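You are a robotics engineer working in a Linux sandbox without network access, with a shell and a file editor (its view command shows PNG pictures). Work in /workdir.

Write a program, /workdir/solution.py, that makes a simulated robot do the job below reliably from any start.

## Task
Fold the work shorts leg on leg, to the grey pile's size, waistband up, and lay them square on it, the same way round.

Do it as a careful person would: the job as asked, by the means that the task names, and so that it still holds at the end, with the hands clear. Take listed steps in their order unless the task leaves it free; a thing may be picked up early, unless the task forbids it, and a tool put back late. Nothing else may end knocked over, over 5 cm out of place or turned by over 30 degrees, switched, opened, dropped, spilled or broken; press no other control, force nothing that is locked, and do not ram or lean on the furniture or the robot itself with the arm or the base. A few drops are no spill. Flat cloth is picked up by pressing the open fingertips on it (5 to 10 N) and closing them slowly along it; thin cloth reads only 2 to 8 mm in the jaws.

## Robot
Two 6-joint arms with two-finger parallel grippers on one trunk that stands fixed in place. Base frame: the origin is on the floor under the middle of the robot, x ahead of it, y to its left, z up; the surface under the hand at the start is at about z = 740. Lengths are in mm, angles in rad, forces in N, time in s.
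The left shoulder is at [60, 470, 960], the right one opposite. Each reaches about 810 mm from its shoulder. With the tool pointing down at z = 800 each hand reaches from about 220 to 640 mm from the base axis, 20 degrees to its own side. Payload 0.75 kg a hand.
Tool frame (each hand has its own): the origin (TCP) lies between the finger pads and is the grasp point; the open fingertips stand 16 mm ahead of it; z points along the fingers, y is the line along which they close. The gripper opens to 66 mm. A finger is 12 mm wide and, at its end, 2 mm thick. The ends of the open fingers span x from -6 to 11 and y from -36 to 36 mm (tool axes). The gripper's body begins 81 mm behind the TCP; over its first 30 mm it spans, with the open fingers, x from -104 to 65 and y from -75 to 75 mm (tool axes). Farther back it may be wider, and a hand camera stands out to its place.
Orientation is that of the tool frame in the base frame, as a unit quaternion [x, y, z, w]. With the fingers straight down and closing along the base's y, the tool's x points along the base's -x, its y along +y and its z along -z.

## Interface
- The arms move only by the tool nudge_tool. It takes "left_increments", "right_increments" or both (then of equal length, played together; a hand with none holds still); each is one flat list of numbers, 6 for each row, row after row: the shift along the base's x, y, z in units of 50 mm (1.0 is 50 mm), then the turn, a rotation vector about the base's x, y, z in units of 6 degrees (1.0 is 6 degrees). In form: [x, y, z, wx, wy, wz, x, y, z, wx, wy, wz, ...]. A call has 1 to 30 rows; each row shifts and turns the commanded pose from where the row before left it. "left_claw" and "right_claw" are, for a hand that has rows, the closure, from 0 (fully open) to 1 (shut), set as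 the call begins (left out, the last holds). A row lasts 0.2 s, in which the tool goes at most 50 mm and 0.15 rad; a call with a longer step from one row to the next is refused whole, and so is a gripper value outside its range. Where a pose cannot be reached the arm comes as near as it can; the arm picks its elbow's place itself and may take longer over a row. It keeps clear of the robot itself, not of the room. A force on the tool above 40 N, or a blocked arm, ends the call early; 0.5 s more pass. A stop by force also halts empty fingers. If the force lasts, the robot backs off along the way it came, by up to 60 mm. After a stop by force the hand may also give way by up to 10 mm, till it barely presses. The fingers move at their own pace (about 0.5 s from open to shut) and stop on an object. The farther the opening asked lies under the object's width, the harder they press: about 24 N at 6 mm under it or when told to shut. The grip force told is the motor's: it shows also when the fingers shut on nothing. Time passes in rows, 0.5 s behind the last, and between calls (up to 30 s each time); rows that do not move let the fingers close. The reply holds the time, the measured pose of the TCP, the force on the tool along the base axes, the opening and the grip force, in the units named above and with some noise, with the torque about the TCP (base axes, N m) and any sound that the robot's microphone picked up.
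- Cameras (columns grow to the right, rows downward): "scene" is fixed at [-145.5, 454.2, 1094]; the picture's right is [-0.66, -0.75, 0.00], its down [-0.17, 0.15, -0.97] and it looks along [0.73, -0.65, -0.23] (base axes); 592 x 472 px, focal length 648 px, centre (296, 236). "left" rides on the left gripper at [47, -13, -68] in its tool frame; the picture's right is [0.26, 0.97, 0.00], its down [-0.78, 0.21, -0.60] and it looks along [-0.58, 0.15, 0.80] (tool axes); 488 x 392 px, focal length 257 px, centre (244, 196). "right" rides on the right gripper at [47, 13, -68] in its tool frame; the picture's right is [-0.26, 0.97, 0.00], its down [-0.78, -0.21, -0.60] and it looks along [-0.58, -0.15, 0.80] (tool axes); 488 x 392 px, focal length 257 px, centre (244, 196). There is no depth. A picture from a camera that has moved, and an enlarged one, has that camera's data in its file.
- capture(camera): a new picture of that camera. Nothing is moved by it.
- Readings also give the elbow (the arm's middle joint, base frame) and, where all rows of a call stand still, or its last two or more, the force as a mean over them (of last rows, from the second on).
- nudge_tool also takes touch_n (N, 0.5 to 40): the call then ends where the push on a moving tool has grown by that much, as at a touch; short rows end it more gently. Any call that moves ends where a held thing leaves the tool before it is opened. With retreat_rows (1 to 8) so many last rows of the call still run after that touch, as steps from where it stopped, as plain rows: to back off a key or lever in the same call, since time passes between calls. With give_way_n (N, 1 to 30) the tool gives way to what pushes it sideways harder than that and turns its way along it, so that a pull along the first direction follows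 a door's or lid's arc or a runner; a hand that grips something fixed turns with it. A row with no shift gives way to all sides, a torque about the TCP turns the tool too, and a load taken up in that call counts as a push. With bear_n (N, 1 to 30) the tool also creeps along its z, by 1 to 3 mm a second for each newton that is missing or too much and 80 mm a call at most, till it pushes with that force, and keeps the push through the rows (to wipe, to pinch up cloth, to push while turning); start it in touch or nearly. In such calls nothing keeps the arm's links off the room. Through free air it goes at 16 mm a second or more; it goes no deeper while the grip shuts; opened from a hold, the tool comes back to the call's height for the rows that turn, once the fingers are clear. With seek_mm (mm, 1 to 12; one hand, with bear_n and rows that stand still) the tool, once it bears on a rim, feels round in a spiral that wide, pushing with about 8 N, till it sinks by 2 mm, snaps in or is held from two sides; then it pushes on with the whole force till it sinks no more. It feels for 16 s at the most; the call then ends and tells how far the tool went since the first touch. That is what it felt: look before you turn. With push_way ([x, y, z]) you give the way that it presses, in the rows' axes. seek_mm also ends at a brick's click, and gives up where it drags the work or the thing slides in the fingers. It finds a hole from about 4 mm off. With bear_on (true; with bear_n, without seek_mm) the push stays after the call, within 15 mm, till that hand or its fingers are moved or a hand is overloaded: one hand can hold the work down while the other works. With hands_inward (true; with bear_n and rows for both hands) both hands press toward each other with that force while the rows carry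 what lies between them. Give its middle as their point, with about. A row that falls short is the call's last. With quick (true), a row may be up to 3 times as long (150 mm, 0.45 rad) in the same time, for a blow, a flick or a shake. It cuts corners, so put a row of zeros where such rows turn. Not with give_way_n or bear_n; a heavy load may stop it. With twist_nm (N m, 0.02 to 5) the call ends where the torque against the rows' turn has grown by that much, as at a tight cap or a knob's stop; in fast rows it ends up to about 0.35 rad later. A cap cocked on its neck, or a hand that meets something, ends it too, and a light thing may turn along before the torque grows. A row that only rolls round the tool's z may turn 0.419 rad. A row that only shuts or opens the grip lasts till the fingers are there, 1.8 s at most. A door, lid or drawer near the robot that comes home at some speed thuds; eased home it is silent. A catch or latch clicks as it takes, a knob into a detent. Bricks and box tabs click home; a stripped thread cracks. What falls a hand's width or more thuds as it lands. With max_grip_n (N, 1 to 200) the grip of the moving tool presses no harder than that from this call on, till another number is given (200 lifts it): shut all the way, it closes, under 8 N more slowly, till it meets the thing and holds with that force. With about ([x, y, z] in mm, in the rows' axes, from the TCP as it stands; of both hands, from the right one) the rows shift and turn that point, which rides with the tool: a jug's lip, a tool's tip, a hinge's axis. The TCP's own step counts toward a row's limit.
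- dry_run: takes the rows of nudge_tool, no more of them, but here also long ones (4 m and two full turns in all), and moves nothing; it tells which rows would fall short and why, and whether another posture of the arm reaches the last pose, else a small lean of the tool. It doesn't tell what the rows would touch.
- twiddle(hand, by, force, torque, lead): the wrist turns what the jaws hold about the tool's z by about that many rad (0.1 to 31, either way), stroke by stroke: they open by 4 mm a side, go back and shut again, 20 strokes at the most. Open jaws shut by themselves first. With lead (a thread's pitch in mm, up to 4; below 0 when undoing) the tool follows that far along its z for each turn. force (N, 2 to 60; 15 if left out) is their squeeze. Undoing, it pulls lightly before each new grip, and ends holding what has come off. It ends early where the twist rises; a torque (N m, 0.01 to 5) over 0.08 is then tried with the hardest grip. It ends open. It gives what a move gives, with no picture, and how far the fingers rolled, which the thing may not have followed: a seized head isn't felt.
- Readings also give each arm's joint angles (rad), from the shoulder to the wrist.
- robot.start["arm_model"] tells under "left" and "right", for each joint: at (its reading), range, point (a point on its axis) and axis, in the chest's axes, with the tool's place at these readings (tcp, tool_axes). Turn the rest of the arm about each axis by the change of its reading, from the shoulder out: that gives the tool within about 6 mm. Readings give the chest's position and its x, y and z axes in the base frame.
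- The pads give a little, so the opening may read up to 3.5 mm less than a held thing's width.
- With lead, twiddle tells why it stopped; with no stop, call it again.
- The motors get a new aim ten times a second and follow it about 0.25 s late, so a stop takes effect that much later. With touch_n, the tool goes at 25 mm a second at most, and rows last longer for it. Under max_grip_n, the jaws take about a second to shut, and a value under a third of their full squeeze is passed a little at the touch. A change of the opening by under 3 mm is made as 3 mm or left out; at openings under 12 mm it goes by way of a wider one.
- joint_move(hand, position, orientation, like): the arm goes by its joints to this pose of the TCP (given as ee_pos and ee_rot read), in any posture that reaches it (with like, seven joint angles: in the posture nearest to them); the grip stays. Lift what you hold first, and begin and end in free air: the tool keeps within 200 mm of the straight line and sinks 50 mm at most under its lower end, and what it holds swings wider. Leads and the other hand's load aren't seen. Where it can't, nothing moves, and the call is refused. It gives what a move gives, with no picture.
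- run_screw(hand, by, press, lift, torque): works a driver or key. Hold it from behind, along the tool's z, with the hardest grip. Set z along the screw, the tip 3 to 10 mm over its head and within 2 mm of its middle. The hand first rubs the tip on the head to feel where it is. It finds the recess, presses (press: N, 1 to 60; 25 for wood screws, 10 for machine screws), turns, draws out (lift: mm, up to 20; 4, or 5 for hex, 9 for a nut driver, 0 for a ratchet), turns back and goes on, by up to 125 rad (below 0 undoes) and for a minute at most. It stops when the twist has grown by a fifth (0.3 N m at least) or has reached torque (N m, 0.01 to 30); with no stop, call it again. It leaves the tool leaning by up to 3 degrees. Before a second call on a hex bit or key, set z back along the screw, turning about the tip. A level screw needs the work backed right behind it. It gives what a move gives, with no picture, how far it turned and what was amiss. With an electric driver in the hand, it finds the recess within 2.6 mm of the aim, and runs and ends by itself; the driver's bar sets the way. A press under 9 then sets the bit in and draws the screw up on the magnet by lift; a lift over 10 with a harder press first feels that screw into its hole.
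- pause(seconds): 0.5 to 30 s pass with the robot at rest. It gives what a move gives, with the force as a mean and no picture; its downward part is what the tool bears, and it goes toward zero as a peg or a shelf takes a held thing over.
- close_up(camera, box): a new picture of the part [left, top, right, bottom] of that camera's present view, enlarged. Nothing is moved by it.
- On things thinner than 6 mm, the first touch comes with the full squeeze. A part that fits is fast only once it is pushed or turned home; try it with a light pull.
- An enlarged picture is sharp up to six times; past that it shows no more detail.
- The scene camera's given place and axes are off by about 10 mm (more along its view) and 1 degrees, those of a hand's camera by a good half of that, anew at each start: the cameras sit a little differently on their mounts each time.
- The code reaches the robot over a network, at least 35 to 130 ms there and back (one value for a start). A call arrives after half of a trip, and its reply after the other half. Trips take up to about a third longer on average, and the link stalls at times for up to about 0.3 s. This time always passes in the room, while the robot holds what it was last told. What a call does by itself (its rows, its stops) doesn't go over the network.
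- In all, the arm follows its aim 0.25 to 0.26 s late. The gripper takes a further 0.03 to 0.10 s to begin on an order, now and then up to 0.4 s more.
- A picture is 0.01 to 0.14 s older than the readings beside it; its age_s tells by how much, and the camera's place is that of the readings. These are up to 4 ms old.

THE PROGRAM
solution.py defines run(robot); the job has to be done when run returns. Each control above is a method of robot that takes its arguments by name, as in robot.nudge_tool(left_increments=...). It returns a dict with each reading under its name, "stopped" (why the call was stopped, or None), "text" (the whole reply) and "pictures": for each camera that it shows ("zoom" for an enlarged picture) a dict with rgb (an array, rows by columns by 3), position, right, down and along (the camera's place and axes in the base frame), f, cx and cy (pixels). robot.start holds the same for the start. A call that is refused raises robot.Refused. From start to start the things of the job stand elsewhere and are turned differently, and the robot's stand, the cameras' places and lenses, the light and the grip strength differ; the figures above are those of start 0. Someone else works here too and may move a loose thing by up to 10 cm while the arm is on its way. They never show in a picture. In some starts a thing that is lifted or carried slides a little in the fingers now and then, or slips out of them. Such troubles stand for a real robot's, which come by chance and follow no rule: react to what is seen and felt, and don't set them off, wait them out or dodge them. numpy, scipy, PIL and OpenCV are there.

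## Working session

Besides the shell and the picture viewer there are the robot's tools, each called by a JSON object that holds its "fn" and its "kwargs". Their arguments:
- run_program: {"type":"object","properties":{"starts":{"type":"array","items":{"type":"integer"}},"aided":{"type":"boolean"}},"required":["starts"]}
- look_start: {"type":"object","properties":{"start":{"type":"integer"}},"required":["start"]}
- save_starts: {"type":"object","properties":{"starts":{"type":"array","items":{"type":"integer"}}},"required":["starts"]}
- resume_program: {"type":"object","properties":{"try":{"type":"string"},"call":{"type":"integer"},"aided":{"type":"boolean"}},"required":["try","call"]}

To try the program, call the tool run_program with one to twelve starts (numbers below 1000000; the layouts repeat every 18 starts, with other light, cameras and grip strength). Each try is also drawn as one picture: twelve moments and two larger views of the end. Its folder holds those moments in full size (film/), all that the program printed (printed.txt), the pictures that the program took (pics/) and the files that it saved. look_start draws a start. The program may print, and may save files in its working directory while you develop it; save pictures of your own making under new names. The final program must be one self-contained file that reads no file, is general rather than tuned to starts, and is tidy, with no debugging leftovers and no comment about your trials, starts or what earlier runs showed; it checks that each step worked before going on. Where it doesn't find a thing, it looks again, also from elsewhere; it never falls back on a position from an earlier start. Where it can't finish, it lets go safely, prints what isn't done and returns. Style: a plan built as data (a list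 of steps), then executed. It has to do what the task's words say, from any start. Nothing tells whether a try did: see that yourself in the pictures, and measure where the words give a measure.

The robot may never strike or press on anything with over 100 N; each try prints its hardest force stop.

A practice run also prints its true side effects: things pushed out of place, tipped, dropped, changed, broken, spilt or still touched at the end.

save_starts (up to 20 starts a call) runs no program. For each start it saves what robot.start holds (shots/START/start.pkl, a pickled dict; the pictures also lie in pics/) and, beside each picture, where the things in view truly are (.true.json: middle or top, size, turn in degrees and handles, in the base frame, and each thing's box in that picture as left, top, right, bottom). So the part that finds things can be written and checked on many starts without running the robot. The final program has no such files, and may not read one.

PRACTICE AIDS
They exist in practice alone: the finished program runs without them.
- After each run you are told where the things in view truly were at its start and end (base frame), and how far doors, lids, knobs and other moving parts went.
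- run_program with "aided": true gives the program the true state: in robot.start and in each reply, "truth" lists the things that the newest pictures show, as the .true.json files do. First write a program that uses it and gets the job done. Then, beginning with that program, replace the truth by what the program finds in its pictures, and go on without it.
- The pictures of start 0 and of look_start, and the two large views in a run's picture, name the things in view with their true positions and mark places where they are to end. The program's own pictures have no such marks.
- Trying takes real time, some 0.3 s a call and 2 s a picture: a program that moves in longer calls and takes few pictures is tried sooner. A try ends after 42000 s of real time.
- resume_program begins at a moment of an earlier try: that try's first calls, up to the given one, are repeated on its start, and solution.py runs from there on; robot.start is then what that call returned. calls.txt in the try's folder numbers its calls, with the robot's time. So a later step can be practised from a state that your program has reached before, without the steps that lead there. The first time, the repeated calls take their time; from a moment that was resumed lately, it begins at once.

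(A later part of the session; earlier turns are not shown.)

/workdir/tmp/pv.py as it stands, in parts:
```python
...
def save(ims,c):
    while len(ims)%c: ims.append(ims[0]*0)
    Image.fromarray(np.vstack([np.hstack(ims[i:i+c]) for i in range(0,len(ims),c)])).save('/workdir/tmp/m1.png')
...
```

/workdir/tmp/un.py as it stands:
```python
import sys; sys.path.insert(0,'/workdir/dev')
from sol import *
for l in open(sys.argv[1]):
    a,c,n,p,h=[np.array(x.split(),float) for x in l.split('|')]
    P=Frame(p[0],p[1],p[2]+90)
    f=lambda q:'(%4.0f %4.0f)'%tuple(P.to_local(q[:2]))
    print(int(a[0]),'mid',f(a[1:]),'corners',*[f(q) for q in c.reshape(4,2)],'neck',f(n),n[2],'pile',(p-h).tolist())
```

{"fn": "run_program", "kwargs": {"starts": [259,260,261,262,263,264,265,266,267,268,269,328]}}

```text
start 259: the program ran to its end; ended at 333 s after 197 calls; force stops 0; side effects: none; picture: runs/073_start259/film.png
truly, at the start (base frame, mm): work shorts middle [473.0, -50.0, 743.0], its own corners (two of the hem, then the upper outer ends) [[235.0, -367.0, 746.0], [235.0, 267.0, 746.0], [715.0, 148.0, 747.0], [714.0, -245.0, 750.0]], the middle of its top edge [715.0, -50.0, 743.0], 100% lying open; scrap tray middle [330.0, -470.0, 756.0], turned -90.0 degrees
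truly, at the end (base frame, mm): work shorts middle [422.0, 469.0, 783.0], its own corners (two of the hem, then the upper outer ends) [[500.0, 299.0, 777.0], [552.0, 350.0, 781.0], [577.0, 430.0, 772.0], [578.0, 429.0, 791.0]], the middle of its top edge [549.0, 617.0, 773.0], 32% lying open; folded shorts middle [436.0, 446.0, 764.0], turned -80.0 degrees; scrap tray middle [330.0, -470.0, 756.0], turned -90.0 degrees; folded shorts middle [431.0, 445.0, 748.0], turned -80.0 degrees; worn gear middle [355.0, -610.0, 782.0], turned -90.0 degrees; ratchet cover middle [355.0, -623.0, 780.0], turned -90.0 degrees; worn pawl middle [355.0, -642.0, 778.0], turned -90.0 degrees; new gear middle [550.0, -580.0, 765.0], turned -70.0 degrees

start 260: the program ran to its end; ended at 308 s after 192 calls; force stops 2, the hardest at 40 N; side effects: none; picture: runs/073_start260/film.png
truly, at the start (base frame, mm): work shorts middle [423.0, 0.0, 743.0], its own corners (two of the hem, then the upper outer ends) [[185.0, -317.0, 746.0], [185.0, 317.0, 746.0], [665.0, 198.0, 747.0], [664.0, -195.0, 750.0]], the middle of its top edge [665.0, 0.0, 743.0], 100% lying open; folded shorts middle [341.0, 487.0, 764.0], turned -87.0 degrees; folded shorts middle [334.0, 493.0, 748.0], turned -89.0 degrees; scrap tray middle [280.0, -420.0, 756.0], turned -90.0 degrees
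truly, at the end (base frame, mm): work shorts middle [356.0, 512.0, 786.0], its own corners (two of the hem, then the upper outer ends) [[462.0, 373.0, 773.0], [476.0, 388.0, 783.0], [493.0, 473.0, 773.0], [510.0, 488.0, 793.0]], the middle of its top edge [468.0, 669.0, 778.0], 29% lying open; folded shorts middle [375.0, 490.0, 764.0], turned -74.0 degrees; scrap tray middle [280.0, -420.0, 756.0], turned -90.0 degrees; folded shorts middle [370.0, 485.0, 748.0], turned -75.0 degrees; worn gear middle [305.0, -560.0, 782.0], turned -90.0 degrees; ratchet cover middle [305.0, -573.0, 780.0], turned -90.0 degrees; worn pawl middle [305.0, -592.0, 778.0], turned -90.0 degrees; new gear middle [500.0, -530.0, 765.0], turned -70.0 degrees; new pawl middle [469.0, -619.0, 761.0], turned -55.0 degrees

start 261: the program ran to its end; ended at 339 s after 198 calls; force stops 1, the hardest at 40 N; side effects: none; picture: runs/073_start261/film.png
truly, at the start (base frame, mm): work shorts middle [473.0, -50.0, 743.0], its own corners (two of the hem, then the upper outer ends) [[235.0, -367.0, 746.0], [235.0, 267.0, 746.0], [715.0, 148.0, 747.0], [714.0, -245.0, 750.0]], the middle of its top edge [715.0, -50.0, 743.0], 100% lying open; scrap tray middle [330.0, -470.0, 756.0], turned -90.0 degrees; worn gear middle [355.0, -610.0, 782.0], turned -90.0 degrees
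truly, at the end (base frame, mm): work shorts middle [366.0, 468.0, 781.0], its own corners (two of the hem, then the upper outer ends) [[456.0, 319.0, 774.0], [483.0, 348.0, 785.0], [534.0, 453.0, 768.0], [532.0, 446.0, 794.0]], the middle of its top edge [486.0, 635.0, 790.0], 31% lying open; folded shorts middle [381.0, 447.0, 764.0], turned -73.0 degrees; scrap tray middle [330.0, -470.0, 756.0], turned -90.0 degrees; worn gear middle [355.0, -610.0, 782.0], turned -90.0 degrees; ratchet cover middle [355.0, -623.0, 780.0], turned -90.0 degrees; worn pawl middle [355.0, -642.0, 778.0], turned -90.0 degrees; new gear middle [550.0, -580.0, 765.0], turned -70.0 degrees
Not done: the shorts lie on the pile, but not square within its edges.

start 262: the program ran to its end; ended at 328 s after 194 calls; force stops 0; side effects: none; picture: runs/073_start262/film.png
truly, at the start (base frame, mm): work shorts middle [423.0, 0.0, 743.0], its own corners (two of the hem, then the upper outer ends) [[185.0, -317.0, 746.0], [185.0, 317.0, 746.0], [665.0, 198.0, 747.0], [664.0, -195.0, 750.0]], the middle of its top edge [665.0, 0.0, 743.0], 100% lying open; scrap tray middle [280.0, -420.0, 756.0], turned -90.0 degrees; new gear middle [500.0, -530.0, 765.0], turned -70.0 degrees
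truly, at the end (base frame, mm): work shorts middle [367.0, 531.0, 783.0], its own corners (two of the hem, then the upper outer ends) [[433.0, 361.0, 774.0], [496.0, 414.0, 784.0], [526.0, 496.0, 773.0], [531.0, 502.0, 792.0]], the middle of its top edge [489.0, 690.0, 777.0], 31% lying open; folded shorts middle [379.0, 502.0, 764.0], turned -80.0 degrees; folded shorts middle [375.0, 498.0, 748.0], turned -82.0 degrees; scrap tray middle [280.0, -420.0, 756.0], turned -90.0 degrees; worn gear middle [305.0, -560.0, 782.0], turned -90.0 degrees; ratchet cover middle [305.0, -573.0, 780.0], turned -90.0 degrees; worn pawl middle [305.0, -592.0, 778.0], turned -90.0 degrees; new gear middle [500.0, -530.0, 765.0], turned -70.0 degrees

start 263: the program ran to its end; ended at 329 s after 195 calls; force stops 0; side effects: none; picture: runs/073_start263/film.png
truly, at the start (base frame, mm): work shorts middle [423.0, 0.0, 743.0], its own corners (two of the hem, then the upper outer ends) [[185.0, -317.0, 746.0], [185.0, 317.0, 746.0], [665.0, 198.0, 747.0], [664.0, -195.0, 750.0]], the middle of its top edge [665.0, 0.0, 743.0], 100% lying open; scrap tray middle [280.0, -420.0, 756.0], turned -90.0 degrees; folded shorts middle [357.0, 505.0, 764.0], turned -90.0 degrees; folded shorts middle [351.0, 511.0, 748.0], turned -92.0 degrees
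truly, at the end (base frame, mm): work shorts middle [348.0, 532.0, 784.0], its own corners (two of the hem, then the upper outer ends) [[450.0, 383.0, 782.0], [471.0, 411.0, 785.0], [503.0, 510.0, 769.0], [502.0, 486.0, 787.0]], the middle of its top edge [472.0, 674.0, 783.0], 30% lying open; folded shorts middle [361.0, 511.0, 764.0], turned -78.0 degrees; folded shorts middle [356.0, 509.0, 748.0], turned -78.0 degrees; scrap tray middle [280.0, -420.0, 756.0], turned -90.0 degrees; worn gear middle [305.0, -560.0, 782.0], turned -90.0 degrees; ratchet cover middle [305.0, -573.0, 780.0], turned -90.0 degrees; worn pawl middle [305.0, -592.0, 778.0], turned -90.0 degrees; new gear middle [500.0, -530.0, 765.0], turned -70.0 degrees; new pawl middle [469.0, -619.0, 761.0], turned -55.0 degrees

start 264: the program ran to its end; ended at 327 s after 189 calls; force stops 0; side effects: none; picture: runs/073_start264/film.png
truly, at the start (base frame, mm): work shorts middle [423.0, -50.0, 743.0], its own corners (two of the hem, then the upper outer ends) [[185.0, -367.0, 746.0], [185.0, 267.0, 746.0], [665.0, 148.0, 747.0], [664.0, -245.0, 750.0]], the middle of its top edge [665.0, -50.0, 743.0], 100% lying open; new gear middle [500.0, -580.0, 765.0], turned -70.0 degrees; folded shorts middle [374.0, 437.0, 764.0], turned -93.0 degrees; folded shorts middle [368.0, 443.0, 748.0], turned -96.0 degrees
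truly, at the end (base frame, mm): work shorts middle [364.0, 464.0, 782.0], its own corners (two of the hem, then the upper outer ends) [[447.0, 301.0, 774.0], [479.0, 325.0, 782.0], [518.0, 423.0, 773.0], [519.0, 428.0, 793.0]], the middle of its top edge [492.0, 619.0, 778.0], 31% lying open; folded shorts middle [378.0, 445.0, 764.0], turned -82.0 degrees; folded shorts middle [375.0, 444.0, 748.0], turned -83.0 degrees; scrap tray middle [280.0, -470.0, 756.0], turned -90.0 degrees; worn gear middle [305.0, -610.0, 782.0], turned -90.0 degrees; ratchet cover middle [305.0, -623.0, 780.0], turned -90.0 degrees; worn pawl middle [305.0, -642.0, 778.0], turned -90.0 degrees; new gear middle [500.0, -580.0, 765.0], turned -70.0 degrees; new pawl middle [469.0, -669.0, 761.0], turned -55.0 degrees

start 265: the program ran to its end; ended at 320 s after 193 calls; force stops 3, the hardest at 40 N; side effects: none; picture: runs/073_start265/film.png
truly, at the start (base frame, mm): work shorts middle [423.0, 0.0, 743.0], its own corners (two of the hem, then the upper outer ends) [[185.0, -317.0, 746.0], [185.0, 317.0, 746.0], [665.0, 198.0, 747.0], [664.0, -195.0, 750.0]], the middle of its top edge [665.0, 0.0, 743.0], 100% lying open; scrap tray middle [280.0, -420.0, 756.0], turned -90.0 degrees; folded shorts middle [336.0, 491.0, 764.0], turned -88.0 degrees; folded shorts middle [329.0, 496.0, 748.0], turned -91.0 degrees
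truly, at the end (base frame, mm): work shorts middle [343.0, 512.0, 784.0], its own corners (two of the hem, then the upper outer ends) [[414.0, 348.0, 780.0], [465.0, 393.0, 779.0], [500.0, 479.0, 768.0], [490.0, 454.0, 799.0]], the middle of its top edge [480.0, 641.0, 806.0], 32% lying open; folded shorts middle [352.0, 489.0, 764.0], turned -82.0 degrees; folded shorts middle [347.0, 488.0, 748.0], turned -83.0 degrees; scrap tray middle [280.0, -420.0, 756.0], turned -90.0 degrees; worn gear middle [305.0, -560.0, 782.0], turned -90.0 degrees; ratchet cover middle [305.0, -573.0, 780.0], turned -90.0 degrees; worn pawl middle [305.0, -592.0, 778.0], turned -90.0 degrees; new gear middle [500.0, -530.0, 765.0], turned -70.0 degrees

start 266: the program ran to its end; ended at 317 s after 197 calls; force stops 0; side effects: none; picture: runs/073_start266/film.png
truly, at the start (base frame, mm): work shorts middle [473.0, -50.0, 743.0], its own corners (two of the hem, then the upper outer ends) [[235.0, -367.0, 746.0], [235.0, 267.0, 746.0], [715.0, 148.0, 747.0], [714.0, -245.0, 750.0]], the middle of its top edge [715.0, -50.0, 743.0], 100% lying open; folded shorts middle [398.0, 431.0, 764.0], turned -86.0 degrees; folded shorts middle [392.0, 436.0, 748.0], turned -88.0 degrees
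truly, at the end (base frame, mm): work shorts middle [385.0, 446.0, 786.0], its own corners (two of the hem, then the upper outer ends) [[493.0, 293.0, 776.0], [512.0, 331.0, 786.0], [528.0, 426.0, 774.0], [555.0, 434.0, 786.0]], the middle of its top edge [490.0, 616.0, 781.0], 31% lying open; folded shorts middle [411.0, 428.0, 764.0], turned -71.0 degrees; scrap tray middle [330.0, -470.0, 756.0], turned -90.0 degrees; folded shorts middle [406.0, 425.0, 748.0], turned -72.0 degrees; worn gear middle [355.0, -610.0, 782.0], turned -90.0 degrees; ratchet cover middle [355.0, -623.0, 780.0], turned -90.0 degrees; worn pawl middle [355.0, -642.0, 778.0], turned -90.0 degrees; new gear middle [550.0, -580.0, 765.0], turned -70.0 degrees

start 267: the program ran to its end; ended at 324 s after 193 calls; force stops 0; side effects: none; picture: runs/073_start267/film.png
truly, at the start (base frame, mm): work shorts middle [423.0, 0.0, 743.0], its own corners (two of the hem, then the upper outer ends) [[185.0, -317.0, 746.0], [185.0, 317.0, 746.0], [665.0, 198.0, 747.0], [664.0, -195.0, 750.0]], the middle of its top edge [665.0, 0.0, 743.0], 100% lying open; scrap tray middle [280.0, -420.0, 756.0], turned -90.0 degrees; folded shorts middle [427.0, 501.0, 764.0], turned -84.0 degrees
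truly, at the end (base frame, mm): work shorts middle [423.0, 512.0, 782.0], its own corners (two of the hem, then the upper outer ends) [[559.0, 381.0, 778.0], [557.0, 403.0, 792.0], [577.0, 512.0, 771.0], [582.0, 492.0, 781.0]], the middle of its top edge [520.0, 675.0, 795.0], 31% lying open; folded shorts middle [436.0, 494.0, 764.0], turned -71.0 degrees; scrap tray middle [280.0, -420.0, 756.0], turned -90.0 degrees; folded shorts middle [429.0, 491.0, 748.0], turned -71.0 degrees; worn gear middle [305.0, -560.0, 782.0], turned -90.0 degrees; ratchet cover middle [305.0, -573.0, 780.0], turned -90.0 degrees; worn pawl middle [305.0, -592.0, 778.0], turned -90.0 degrees; new gear middle [500.0, -530.0, 765.0], turned -70.0 degrees; new pawl middle [469.0, -619.0, 761.0], turned -55.0 degrees

start 268: the program ran to its end; ended at 323 s after 192 calls; force stops 0; side effects: none; picture: runs/073_start268/film.png
truly, at the start (base frame, mm): work shorts middle [473.0, -50.0, 743.0], its own corners (two of the hem, then the upper outer ends) [[235.0, -367.0, 746.0], [235.0, 267.0, 746.0], [715.0, 148.0, 747.0], [714.0, -245.0, 750.0]], the middle of its top edge [715.0, -50.0, 743.0], 100% lying open; scrap tray middle [330.0, -470.0, 756.0], turned -90.0 degrees
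truly, at the end (base frame, mm): work shorts middle [405.0, 471.0, 784.0], its own corners (two of the hem, then the upper outer ends) [[518.0, 324.0, 776.0], [538.0, 362.0, 785.0], [561.0, 483.0, 766.0], [566.0, 443.0, 781.0]], the middle of its top edge [514.0, 628.0, 793.0], 32% lying open; folded shorts middle [421.0, 443.0, 764.0], turned -72.0 degrees; scrap tray middle [330.0, -470.0, 756.0], turned -90.0 degrees; folded shorts middle [415.0, 441.0, 748.0], turned -73.0 degrees; worn gear middle [355.0, -610.0, 782.0], turned -90.0 degrees; ratchet cover middle [355.0, -623.0, 780.0], turned -90.0 degrees; worn pawl middle [355.0, -642.0, 778.0], turned -90.0 degrees; new gear middle [550.0, -580.0, 765.0], turned -70.0 degrees; new pawl middle [519.0, -669.0, 761.0], turned -55.0 degrees

start 269: the program ran to its end; ended at 367 s after 215 calls; force stops 0; side effects: none; picture: runs/073_start269/film.png
truly, at the start (base frame, mm): work shorts middle [473.0, 50.0, 743.0], its own corners (two of the hem, then the upper outer ends) [[235.0, -267.0, 746.0], [235.0, 367.0, 746.0], [715.0, 248.0, 747.0], [714.0, -145.0, 750.0]], the middle of its top edge [715.0, 50.0, 743.0], 100% lying open; scrap tray middle [330.0, -370.0, 756.0], turned -90.0 degrees; folded shorts middle [422.0, 536.0, 764.0], turned -89.0 degrees; folded shorts middle [416.0, 541.0, 748.0], turned -91.0 degrees
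truly, at the end (base frame, mm): work shorts middle [398.0, 541.0, 784.0], its own corners (two of the hem, then the upper outer ends) [[458.0, 382.0, 774.0], [509.0, 418.0, 782.0], [566.0, 522.0, 770.0], [569.0, 527.0, 802.0]], the middle of its top edge [520.0, 709.0, 773.0], 30% lying open; worn gear middle [355.0, -510.0, 782.0], turned -90.0 degrees; ratchet cover middle [355.0, -523.0, 780.0], turned -90.0 degrees; scrap tray middle [330.0, -370.0, 756.0], turned -90.0 degrees; folded shorts middle [423.0, 527.0, 764.0], turned -75.0 degrees; worn pawl middle [355.0, -542.0, 778.0], turned -90.0 degrees; folded shorts middle [418.0, 526.0, 748.0], turned -75.0 degrees; new gear middle [550.0, -480.0, 765.0], turned -70.0 degrees; new pawl middle [519.0, -569.0, 761.0], turned -55.0 degrees

start 328: the program ran to its end; ended at 316 s after 192 calls; force stops 0; side effects: none; picture: runs/073_start328/film.png
truly, at the start (base frame, mm): work shorts middle [473.0, 50.0, 743.0], its own corners (two of the hem, then the upper outer ends) [[235.0, -267.0, 746.0], [235.0, 367.0, 746.0], [715.0, 248.0, 747.0], [714.0, -145.0, 750.0]], the middle of its top edge [715.0, 50.0, 743.0], 100% lying open; scrap tray middle [330.0, -370.0, 756.0], turned -90.0 degrees; folded shorts middle [501.0, 531.0, 764.0], turned -90.0 degrees; folded shorts middle [495.0, 536.0, 748.0], turned -92.0 degrees; worn gear middle [355.0, -510.0, 782.0], turned -90.0 degrees
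truly, at the end (base frame, mm): work shorts middle [481.0, 546.0, 783.0], its own corners (two of the hem, then the upper outer ends) [[511.0, 360.0, 768.0], [585.0, 403.0, 784.0], [635.0, 505.0, 773.0], [642.0, 517.0, 800.0]], the middle of its top edge [617.0, 701.0, 777.0], 31% lying open; worn gear middle [355.0, -510.0, 782.0], turned -90.0 degrees; ratchet cover middle [355.0, -523.0, 780.0], turned -90.0 degrees; scrap tray middle [330.0, -370.0, 756.0], turned -90.0 degrees; worn pawl middle [355.0, -542.0, 778.0], turned -90.0 degrees; folded shorts middle [504.0, 530.0, 764.0], turned -81.0 degrees; folded shorts middle [496.0, 528.0, 748.0], turned -82.0 degrees; new gear middle [550.0, -480.0, 765.0], turned -70.0 degrees; new pawl middle [519.0, -569.0, 761.0], turned -55.0 degrees
```

```bash
cd /workdir; cat > tmp/un073.txt <<'E'
259 422 469 783 | 500 299 552 350 577 430 578 429 | 549 617 773 | 436 446 -80 | 415 436 -84
260 356 512 786 | 462 373 476 388 493 473 510 488 | 468 669 778 | 375 490 -74 | 341 487 -87
261 366 468 781 | 456 319 483 348 534 453 532 446 | 486 635 790 | 381 447 -73 | 382 453 -88
262 367 531 783 | 433 361 496 414 526 496 531 502 | 489 690 777 | 379 502 -80 | 370 495 -94
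263 348 532 784 | 450 383 471 411 503 510 502 486 | 472 674 783 | 361 511 -78 | 357 505 -90
264 364 464 782 | 447 301 479 325 518 423 519 428 | 492 619 778 | 378 445 -82 | 374 437 -93
265 343 512 784 | 414 348 465 393 500 479 490 454 | 480 641 806 | 352 489 -82 | 336 491 -88
266 385 446 786 | 493 293 512 331 528 426 555 434 | 490 616 781 | 411 428 -71 | 398 431 -86
267 423 512 782 | 559 381 557 403 577 512 582 492 | 520 675 795 | 436 494 -71 | 427 501 -84
268 405 471 784 | 518 324 538 362 561 483 566 443 | 514 628 793 | 421 443 -72 | 422 450 -87
269 398 541 784 | 458 382 509 418 566 522 569 527 | 520 709 773 | 423 527 -75 | 422 536 -89
328 481 546 783 | 511 360 585 403 635 505 642 517 | 617 701 777 | 504 530 -81 | 501 531 -90
E
python3 tmp/un.py tmp/un073.txt; python3 - <<'E'
import glob,numpy as np,cv2
from PIL import Image
ims=[]
for d in sorted(glob.glob('runs/073_*')):
    f=sorted(glob.glob(d+'/pics/*_left.png'))[-1]
    im=np.array(Image.open(f).convert('RGB')).astype(float); im=np.clip(im*150/np.percentile(im,80),0,255).astype('u1')
    cv2.putText(im,d[-3:],(5,15),0,.5,(255,255,255)); ims.append(im)
Image.fromarray(np.vstack([np.hstack(ims[i:i+4]) for i in range(0,12,4)])).save('tmp/m1.png')
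E
```

```text
259 mid ( -10   25) corners (  38 -156) (  98 -115) ( 136  -40) ( 137  -41) neck ( 141  149) 773.0 pile [21.0, 10.0, 4.0]
260 mid ( -12   26) corners (  51 -136) (  69 -126) ( 109  -49) ( 129  -39) neck ( 139  146) 778.0 pile [34.0, 3.0, 13.0]
261 mid (  -8   24) corners (  34 -144) (  69 -124) ( 148  -39) ( 144  -45) neck ( 155  149) 790.0 pile [-1.0, -6.0, 15.0]
262 mid (  -7   31) corners (  29 -148) ( 100 -107) ( 144  -31) ( 150  -26) neck ( 141  166) 777.0 pile [9.0, 7.0, 14.0]
263 mid (  -8   23) corners (  60 -144) (  87 -121) ( 139  -31) ( 133  -54) neck ( 142  136) 783.0 pile [4.0, 6.0, 12.0]
264 mid ( -11   21) corners (  48 -152) (  83 -133) ( 136  -41) ( 137  -36) neck ( 137  156) 778.0 pile [4.0, 8.0, 11.0]
265 mid (  -6   24) corners (  42 -148) (  99 -111) ( 145  -31) ( 132  -54) neck ( 148  133) 806.0 pile [16.0, -2.0, 6.0]
266 mid ( -19   25) corners (  34 -154) (  64 -125) ( 110  -40) ( 138  -41) neck ( 136  152) 781.0 pile [13.0, -3.0, 15.0]
267 mid (  -6   21) corners (  80 -147) (  85 -125) ( 139  -29) ( 137  -49) neck ( 138  144) 795.0 pile [9.0, -7.0, 13.0]
268 mid (  -7   32) corners (  55 -143) (  86 -113) ( 146   -5) ( 138  -45) neck ( 146  147) 793.0 pile [-1.0, -7.0, 15.0]
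269 mid ( -21   20) corners (  -4 -149) (  55 -128) ( 137  -42) ( 141  -38) neck ( 141  151) 773.0 pile [1.0, -9.0, 14.0]
328 mid ( -20   19) corners ( -20 -169) (  60 -138) ( 125  -45) ( 134  -34) neck ( 138  151) 777.0 pile [3.0, -1.0, 9.0]
```

View /workdir/tmp/m1.png

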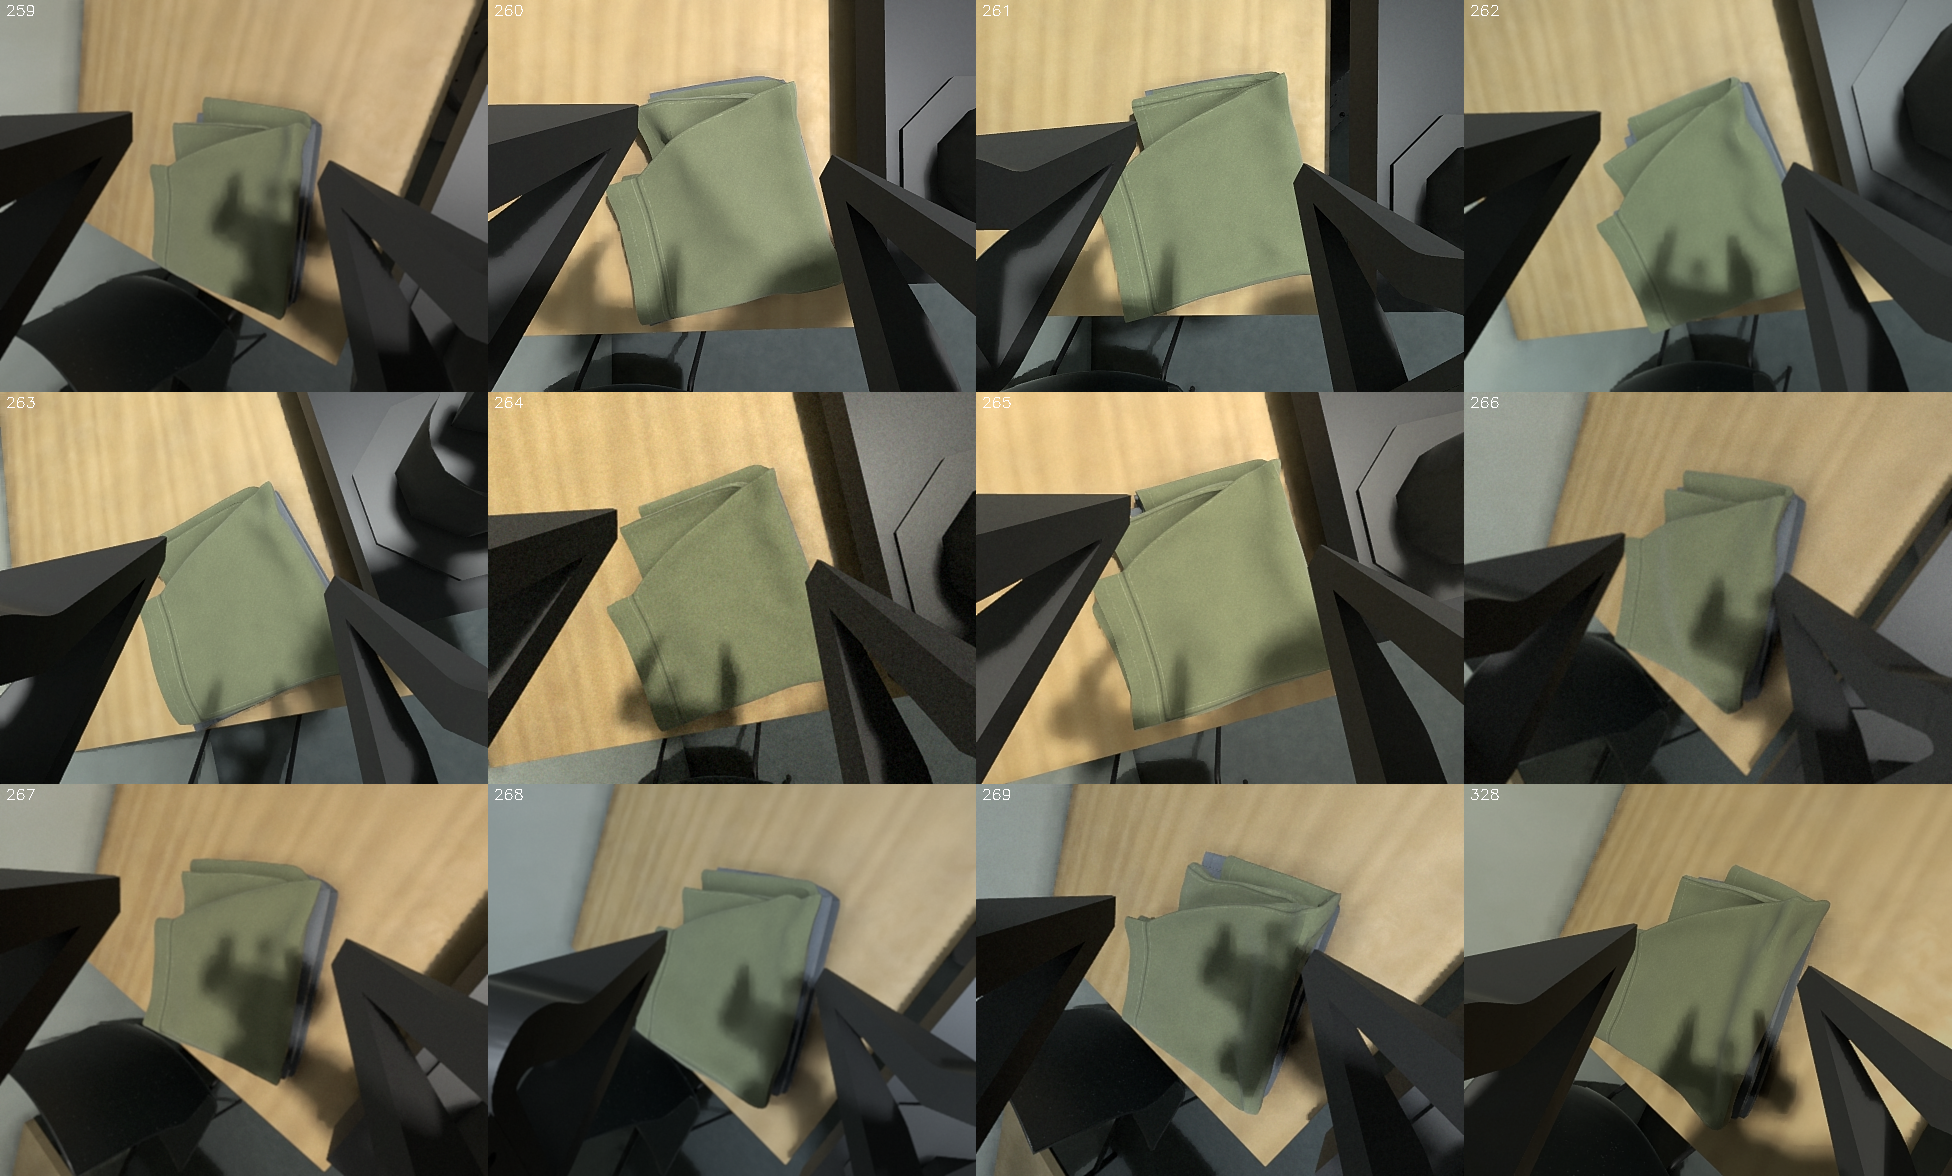

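```bash
cd /workdir; sed -n '/STEP 8/,/STEP 9/p' runs/072_start247/log.txt | grep -v "fit \|settled" | cut -c1-210 | sed 's/TRUTH.*piles/piles/'; grep -c "passed its limit" runs/0[3-7]*/log.txt | grep -v ":0" | tr '\n' ' '; for d in $(grep -l "passed its limit" runs/04[2-9]*/log.txt runs/0[5-7]*/log.txt); do echo $d $(grep BERTH $d); awk '/^STEP/{s=$3} /passed its limit/{print "   ",s,substr($0,1,110)}' $d; done; grep -n -i "platform" dev/mock2.py
```

```text
STEP 8 fetch_pile after call 115
#116 t=179 j  r [ 329.9 -400.2  994.6] F=[3. 0. 0.] w=65.6 g=0.0 
#117 t=181 j  l [ 296.3  476.7 1038.7] F=[-2. -1. -0.] w=65.7 g=0.0 
#119 t=182 j  l [335.6 493.3 990. ] F=[-3. -1. -1.] w=65.7 g=0.1 
   LOCATED grey (348,492,0.4) guess (348,490,0.2)
   piles [(336.0, 491.0, 2.0), (329.0, 496.0, -1.0)]
#121 t=185 j  l [326.6 674.2 839.8] F=[ 3.  2. -1.] w=65.7 g=0.1 
   SIGHT fetch_pile True 127 1.0 0.67
#123 t=186 n left_claw=0.0 l [330.7 681.  794.2] F=[0. 0. 2.] w=65.7 g=0.1 
#124 t=187 n  l [326.4 675.9 751.3] F=[0. 0. 1.] w=65.7 g=0.0 
   lowered True
#125 t=190 n bear_n=2 l [326.6 676.2 744.3] F=[ 1. -0.  2.] w=65.7 g=0.0 roll=-0.1 M=-0.06 
#126 t=195 n bear_n=2 l [319.  473.4 741.5] F=[0. 2. 2.] w=65.7 g=0.2 roll=0.0 M=0.02 
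#127 t=197 n  l [313.8 488.7 847.9] F=[ 0. -0. -3.] w=65.7 g=0.1 
   PUSH (348,492,-0.6) (362,313,8.1) [-26. -21. -17. -12.  -7.]
#128 t=199 j  l [ 357.9  332.6 1037.9] F=[-2.  2. -1.] w=65.7 g=0.1 
   LOCATED grey (368,312,10.5) guess (362,313,8.1)
   piles [(361.0, 312.0, 12.0), (354.0, 318.0, 10.0)]
#130 t=201 j  l [339.3 494.1 842.2] F=[ 4.  0. -0.] w=65.7 g=0.1 
   SIGHT fetch_pile True 125 1.0 1.0
#132 t=202 n left_claw=0.0 l [345.1 496.7 791.9] F=[1. 0. 1.] w=65.7 g=0.0 
#133 t=203 n  l [341.9 493.5 752.4] F=[ 0. -0.  1.] w=65.7 g=0.1 
   lowered True
#134 t=206 n bear_n=2 l [341.4 493.5 746.7] F=[0. 0. 1.] w=65.7 g=0.0 roll=-0.0 M=-0.12 
#135 t=208 n bear_n=2 l [343.9 466.2 744.7] F=[-0.  0. -0.] w=65.7 g=0.0 roll=0.0 M=0.11 stopped in row 7 (left hand): the force on the tool passed its limit at 40 N (the readings are from after the stop); the 
#136 t=211 n bear_n=2 l [370.2 358.1 747.3] F=[ 2. -0. -1.] w=65.7 g=0.0 roll=0.0 M=-0.07 stopped in row 16 (left hand): the force on the tool passed its limit at 40 N (the readings are from after the stop); th
#137 t=214 n bear_n=2 l [381.7 308.3 748.6] F=[-3.  5.  2.] w=65.8 g=0.5 roll=-0.1 M=0.21 
#138 t=215 n bear_n=2 l [382.6 301.2 748.1] F=[-2.  4.  3.] w=65.7 g=0.1 roll=0.1 M=0.05 
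#139 t=216 n  l [375.7 309.8 853.8] F=[ 0.  1. -2.] w=65.7 g=0.1 
   PUSH (368,312,9.5) (392,138,5.0) [ 2.  4.  5.  7.  9. 10. 12. 14. 15.]
#140 t=219 j  l [ 323.2  197.9 1040.3] F=[ 2.  0. -0.] w=65.7 g=0.0 
   LOCATED grey (392,139,5.8) guess (392,138,5.0)
   piles [(388.0, 138.0, 7.0), (382.0, 145.0, 6.0)]
STEP 9 pinch_fold_line after call 141
runs/036_start39/log.txt:1 runs/036_start44/log.txt:2 runs/042_start103/log.txt:1 runs/046_start114/log.txt:1 runs/046_start120/log.txt:2 runs/046_start121/log.txt:2 runs/047_start137/log.txt:1 runs/047_start139/log.txt:2 runs/072_start247/log.txt:2 runs/042_start103/log.txt BERTH (348,490,0.4) (389,134,8.0)
    fetch_pile #122 t=183 n bear_n=2 l [342.4 412.1 744.8] F=[-1. -2.  1.] w=65.8 g=0.2 roll=-0.3 M=0.14 stopped in row 12 (l
runs/046_start114/log.txt BERTH (323,618,2.9) (389,134,8.0)
    fetch_pile #130 t=189 n bear_n=2 l [347.9 394.7 742.7] F=[ 1.  0. -1.] w=66.1 g=0.0 roll=-0.2 M=0.06 stopped in row 11 (l
runs/046_start120/log.txt BERTH (374,438,-4.4) (389,134,8.0)
    fetch_pile #121 t=194 n bear_n=2 l [349.8 364.8 743.4] F=[1. 1. 0.] w=65.8 g=0.1 roll=0.2 M=0.06 stopped in row 15 (left 
    fetch_pile #122 t=196 n bear_n=2 l [351.1 356.6 743.2] F=[ 2. -3.  0.] w=65.8 g=0.3 roll=0.0 M=0.01 stopped in row 4 (lef
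runs/046_start121/log.txt BERTH (347,488,0.5) (389,134,8.0)
    fetch_pile #123 t=191 n bear_n=2 l [333.  473.5 745.3] F=[-2.  0.  1.] w=65.9 g=0.0 roll=1.2 M=0.08 stopped in row 6 (lef
    fetch_pile #124 t=192 n bear_n=2 l [342.2 441.9 744.9] F=[-0. -1. -1.] w=65.9 g=0.5 roll=1.5 M=0.07 stopped in row 6 (lef
runs/047_start137/log.txt BERTH (364,506,-0.3) (389,134,8.0)
    fetch_pile #126 t=194 n bear_n=2 l [372.3 319.8 743.2] F=[ 1. -1.  0.] w=66.1 g=0.1 roll=-0.5 M=0.00 stopped in row 19 (l
runs/047_start139/log.txt BERTH (346,490,0.5) (389,134,8.0)
    fetch_pile #123 t=187 n bear_n=2 l [311.7 534.1 742.9] F=[-1.  0.  0.] w=65.9 g=0.1 roll=0.3 M=0.08 stopped in row 15 (le
    fetch_pile #124 t=188 n bear_n=2 l [315.  524.4 744.1] F=[-0.  0. -0.] w=65.9 g=0.1 roll=0.7 M=0.00 stopped in row 4 (lef
runs/072_start247/log.txt BERTH (348,490,0.2) (389,134,8.0)
    fetch_pile #135 t=208 n bear_n=2 l [343.9 466.2 744.7] F=[-0.  0. -0.] w=65.7 g=0.0 roll=0.0 M=0.11 stopped in row 7 (lef
    fetch_pile #136 t=211 n bear_n=2 l [370.2 358.1 747.3] F=[ 2. -0. -1.] w=65.7 g=0.0 roll=0.0 M=-0.07 stopped in row 16 (l
```

```bash
cd /workdir && cmp solution.py dev/sol.py && cmp solution.py dev/sol_073.py && wc solution.py && ls runs | tail -30
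```

```text
 1204  7597 62730 solution.py
066_start229
067_start233
068_start233
069_start229
070_start256
071_start238
072_start246
072_start247
072_start248
072_start249
072_start250
072_start251
072_start252
072_start254
072_start257
072_start258
072_start292
072_start310
073_start259
073_start260
073_start261
073_start262
073_start263
073_start264
073_start265
073_start266
073_start267
073_start268
073_start269
073_start328
```

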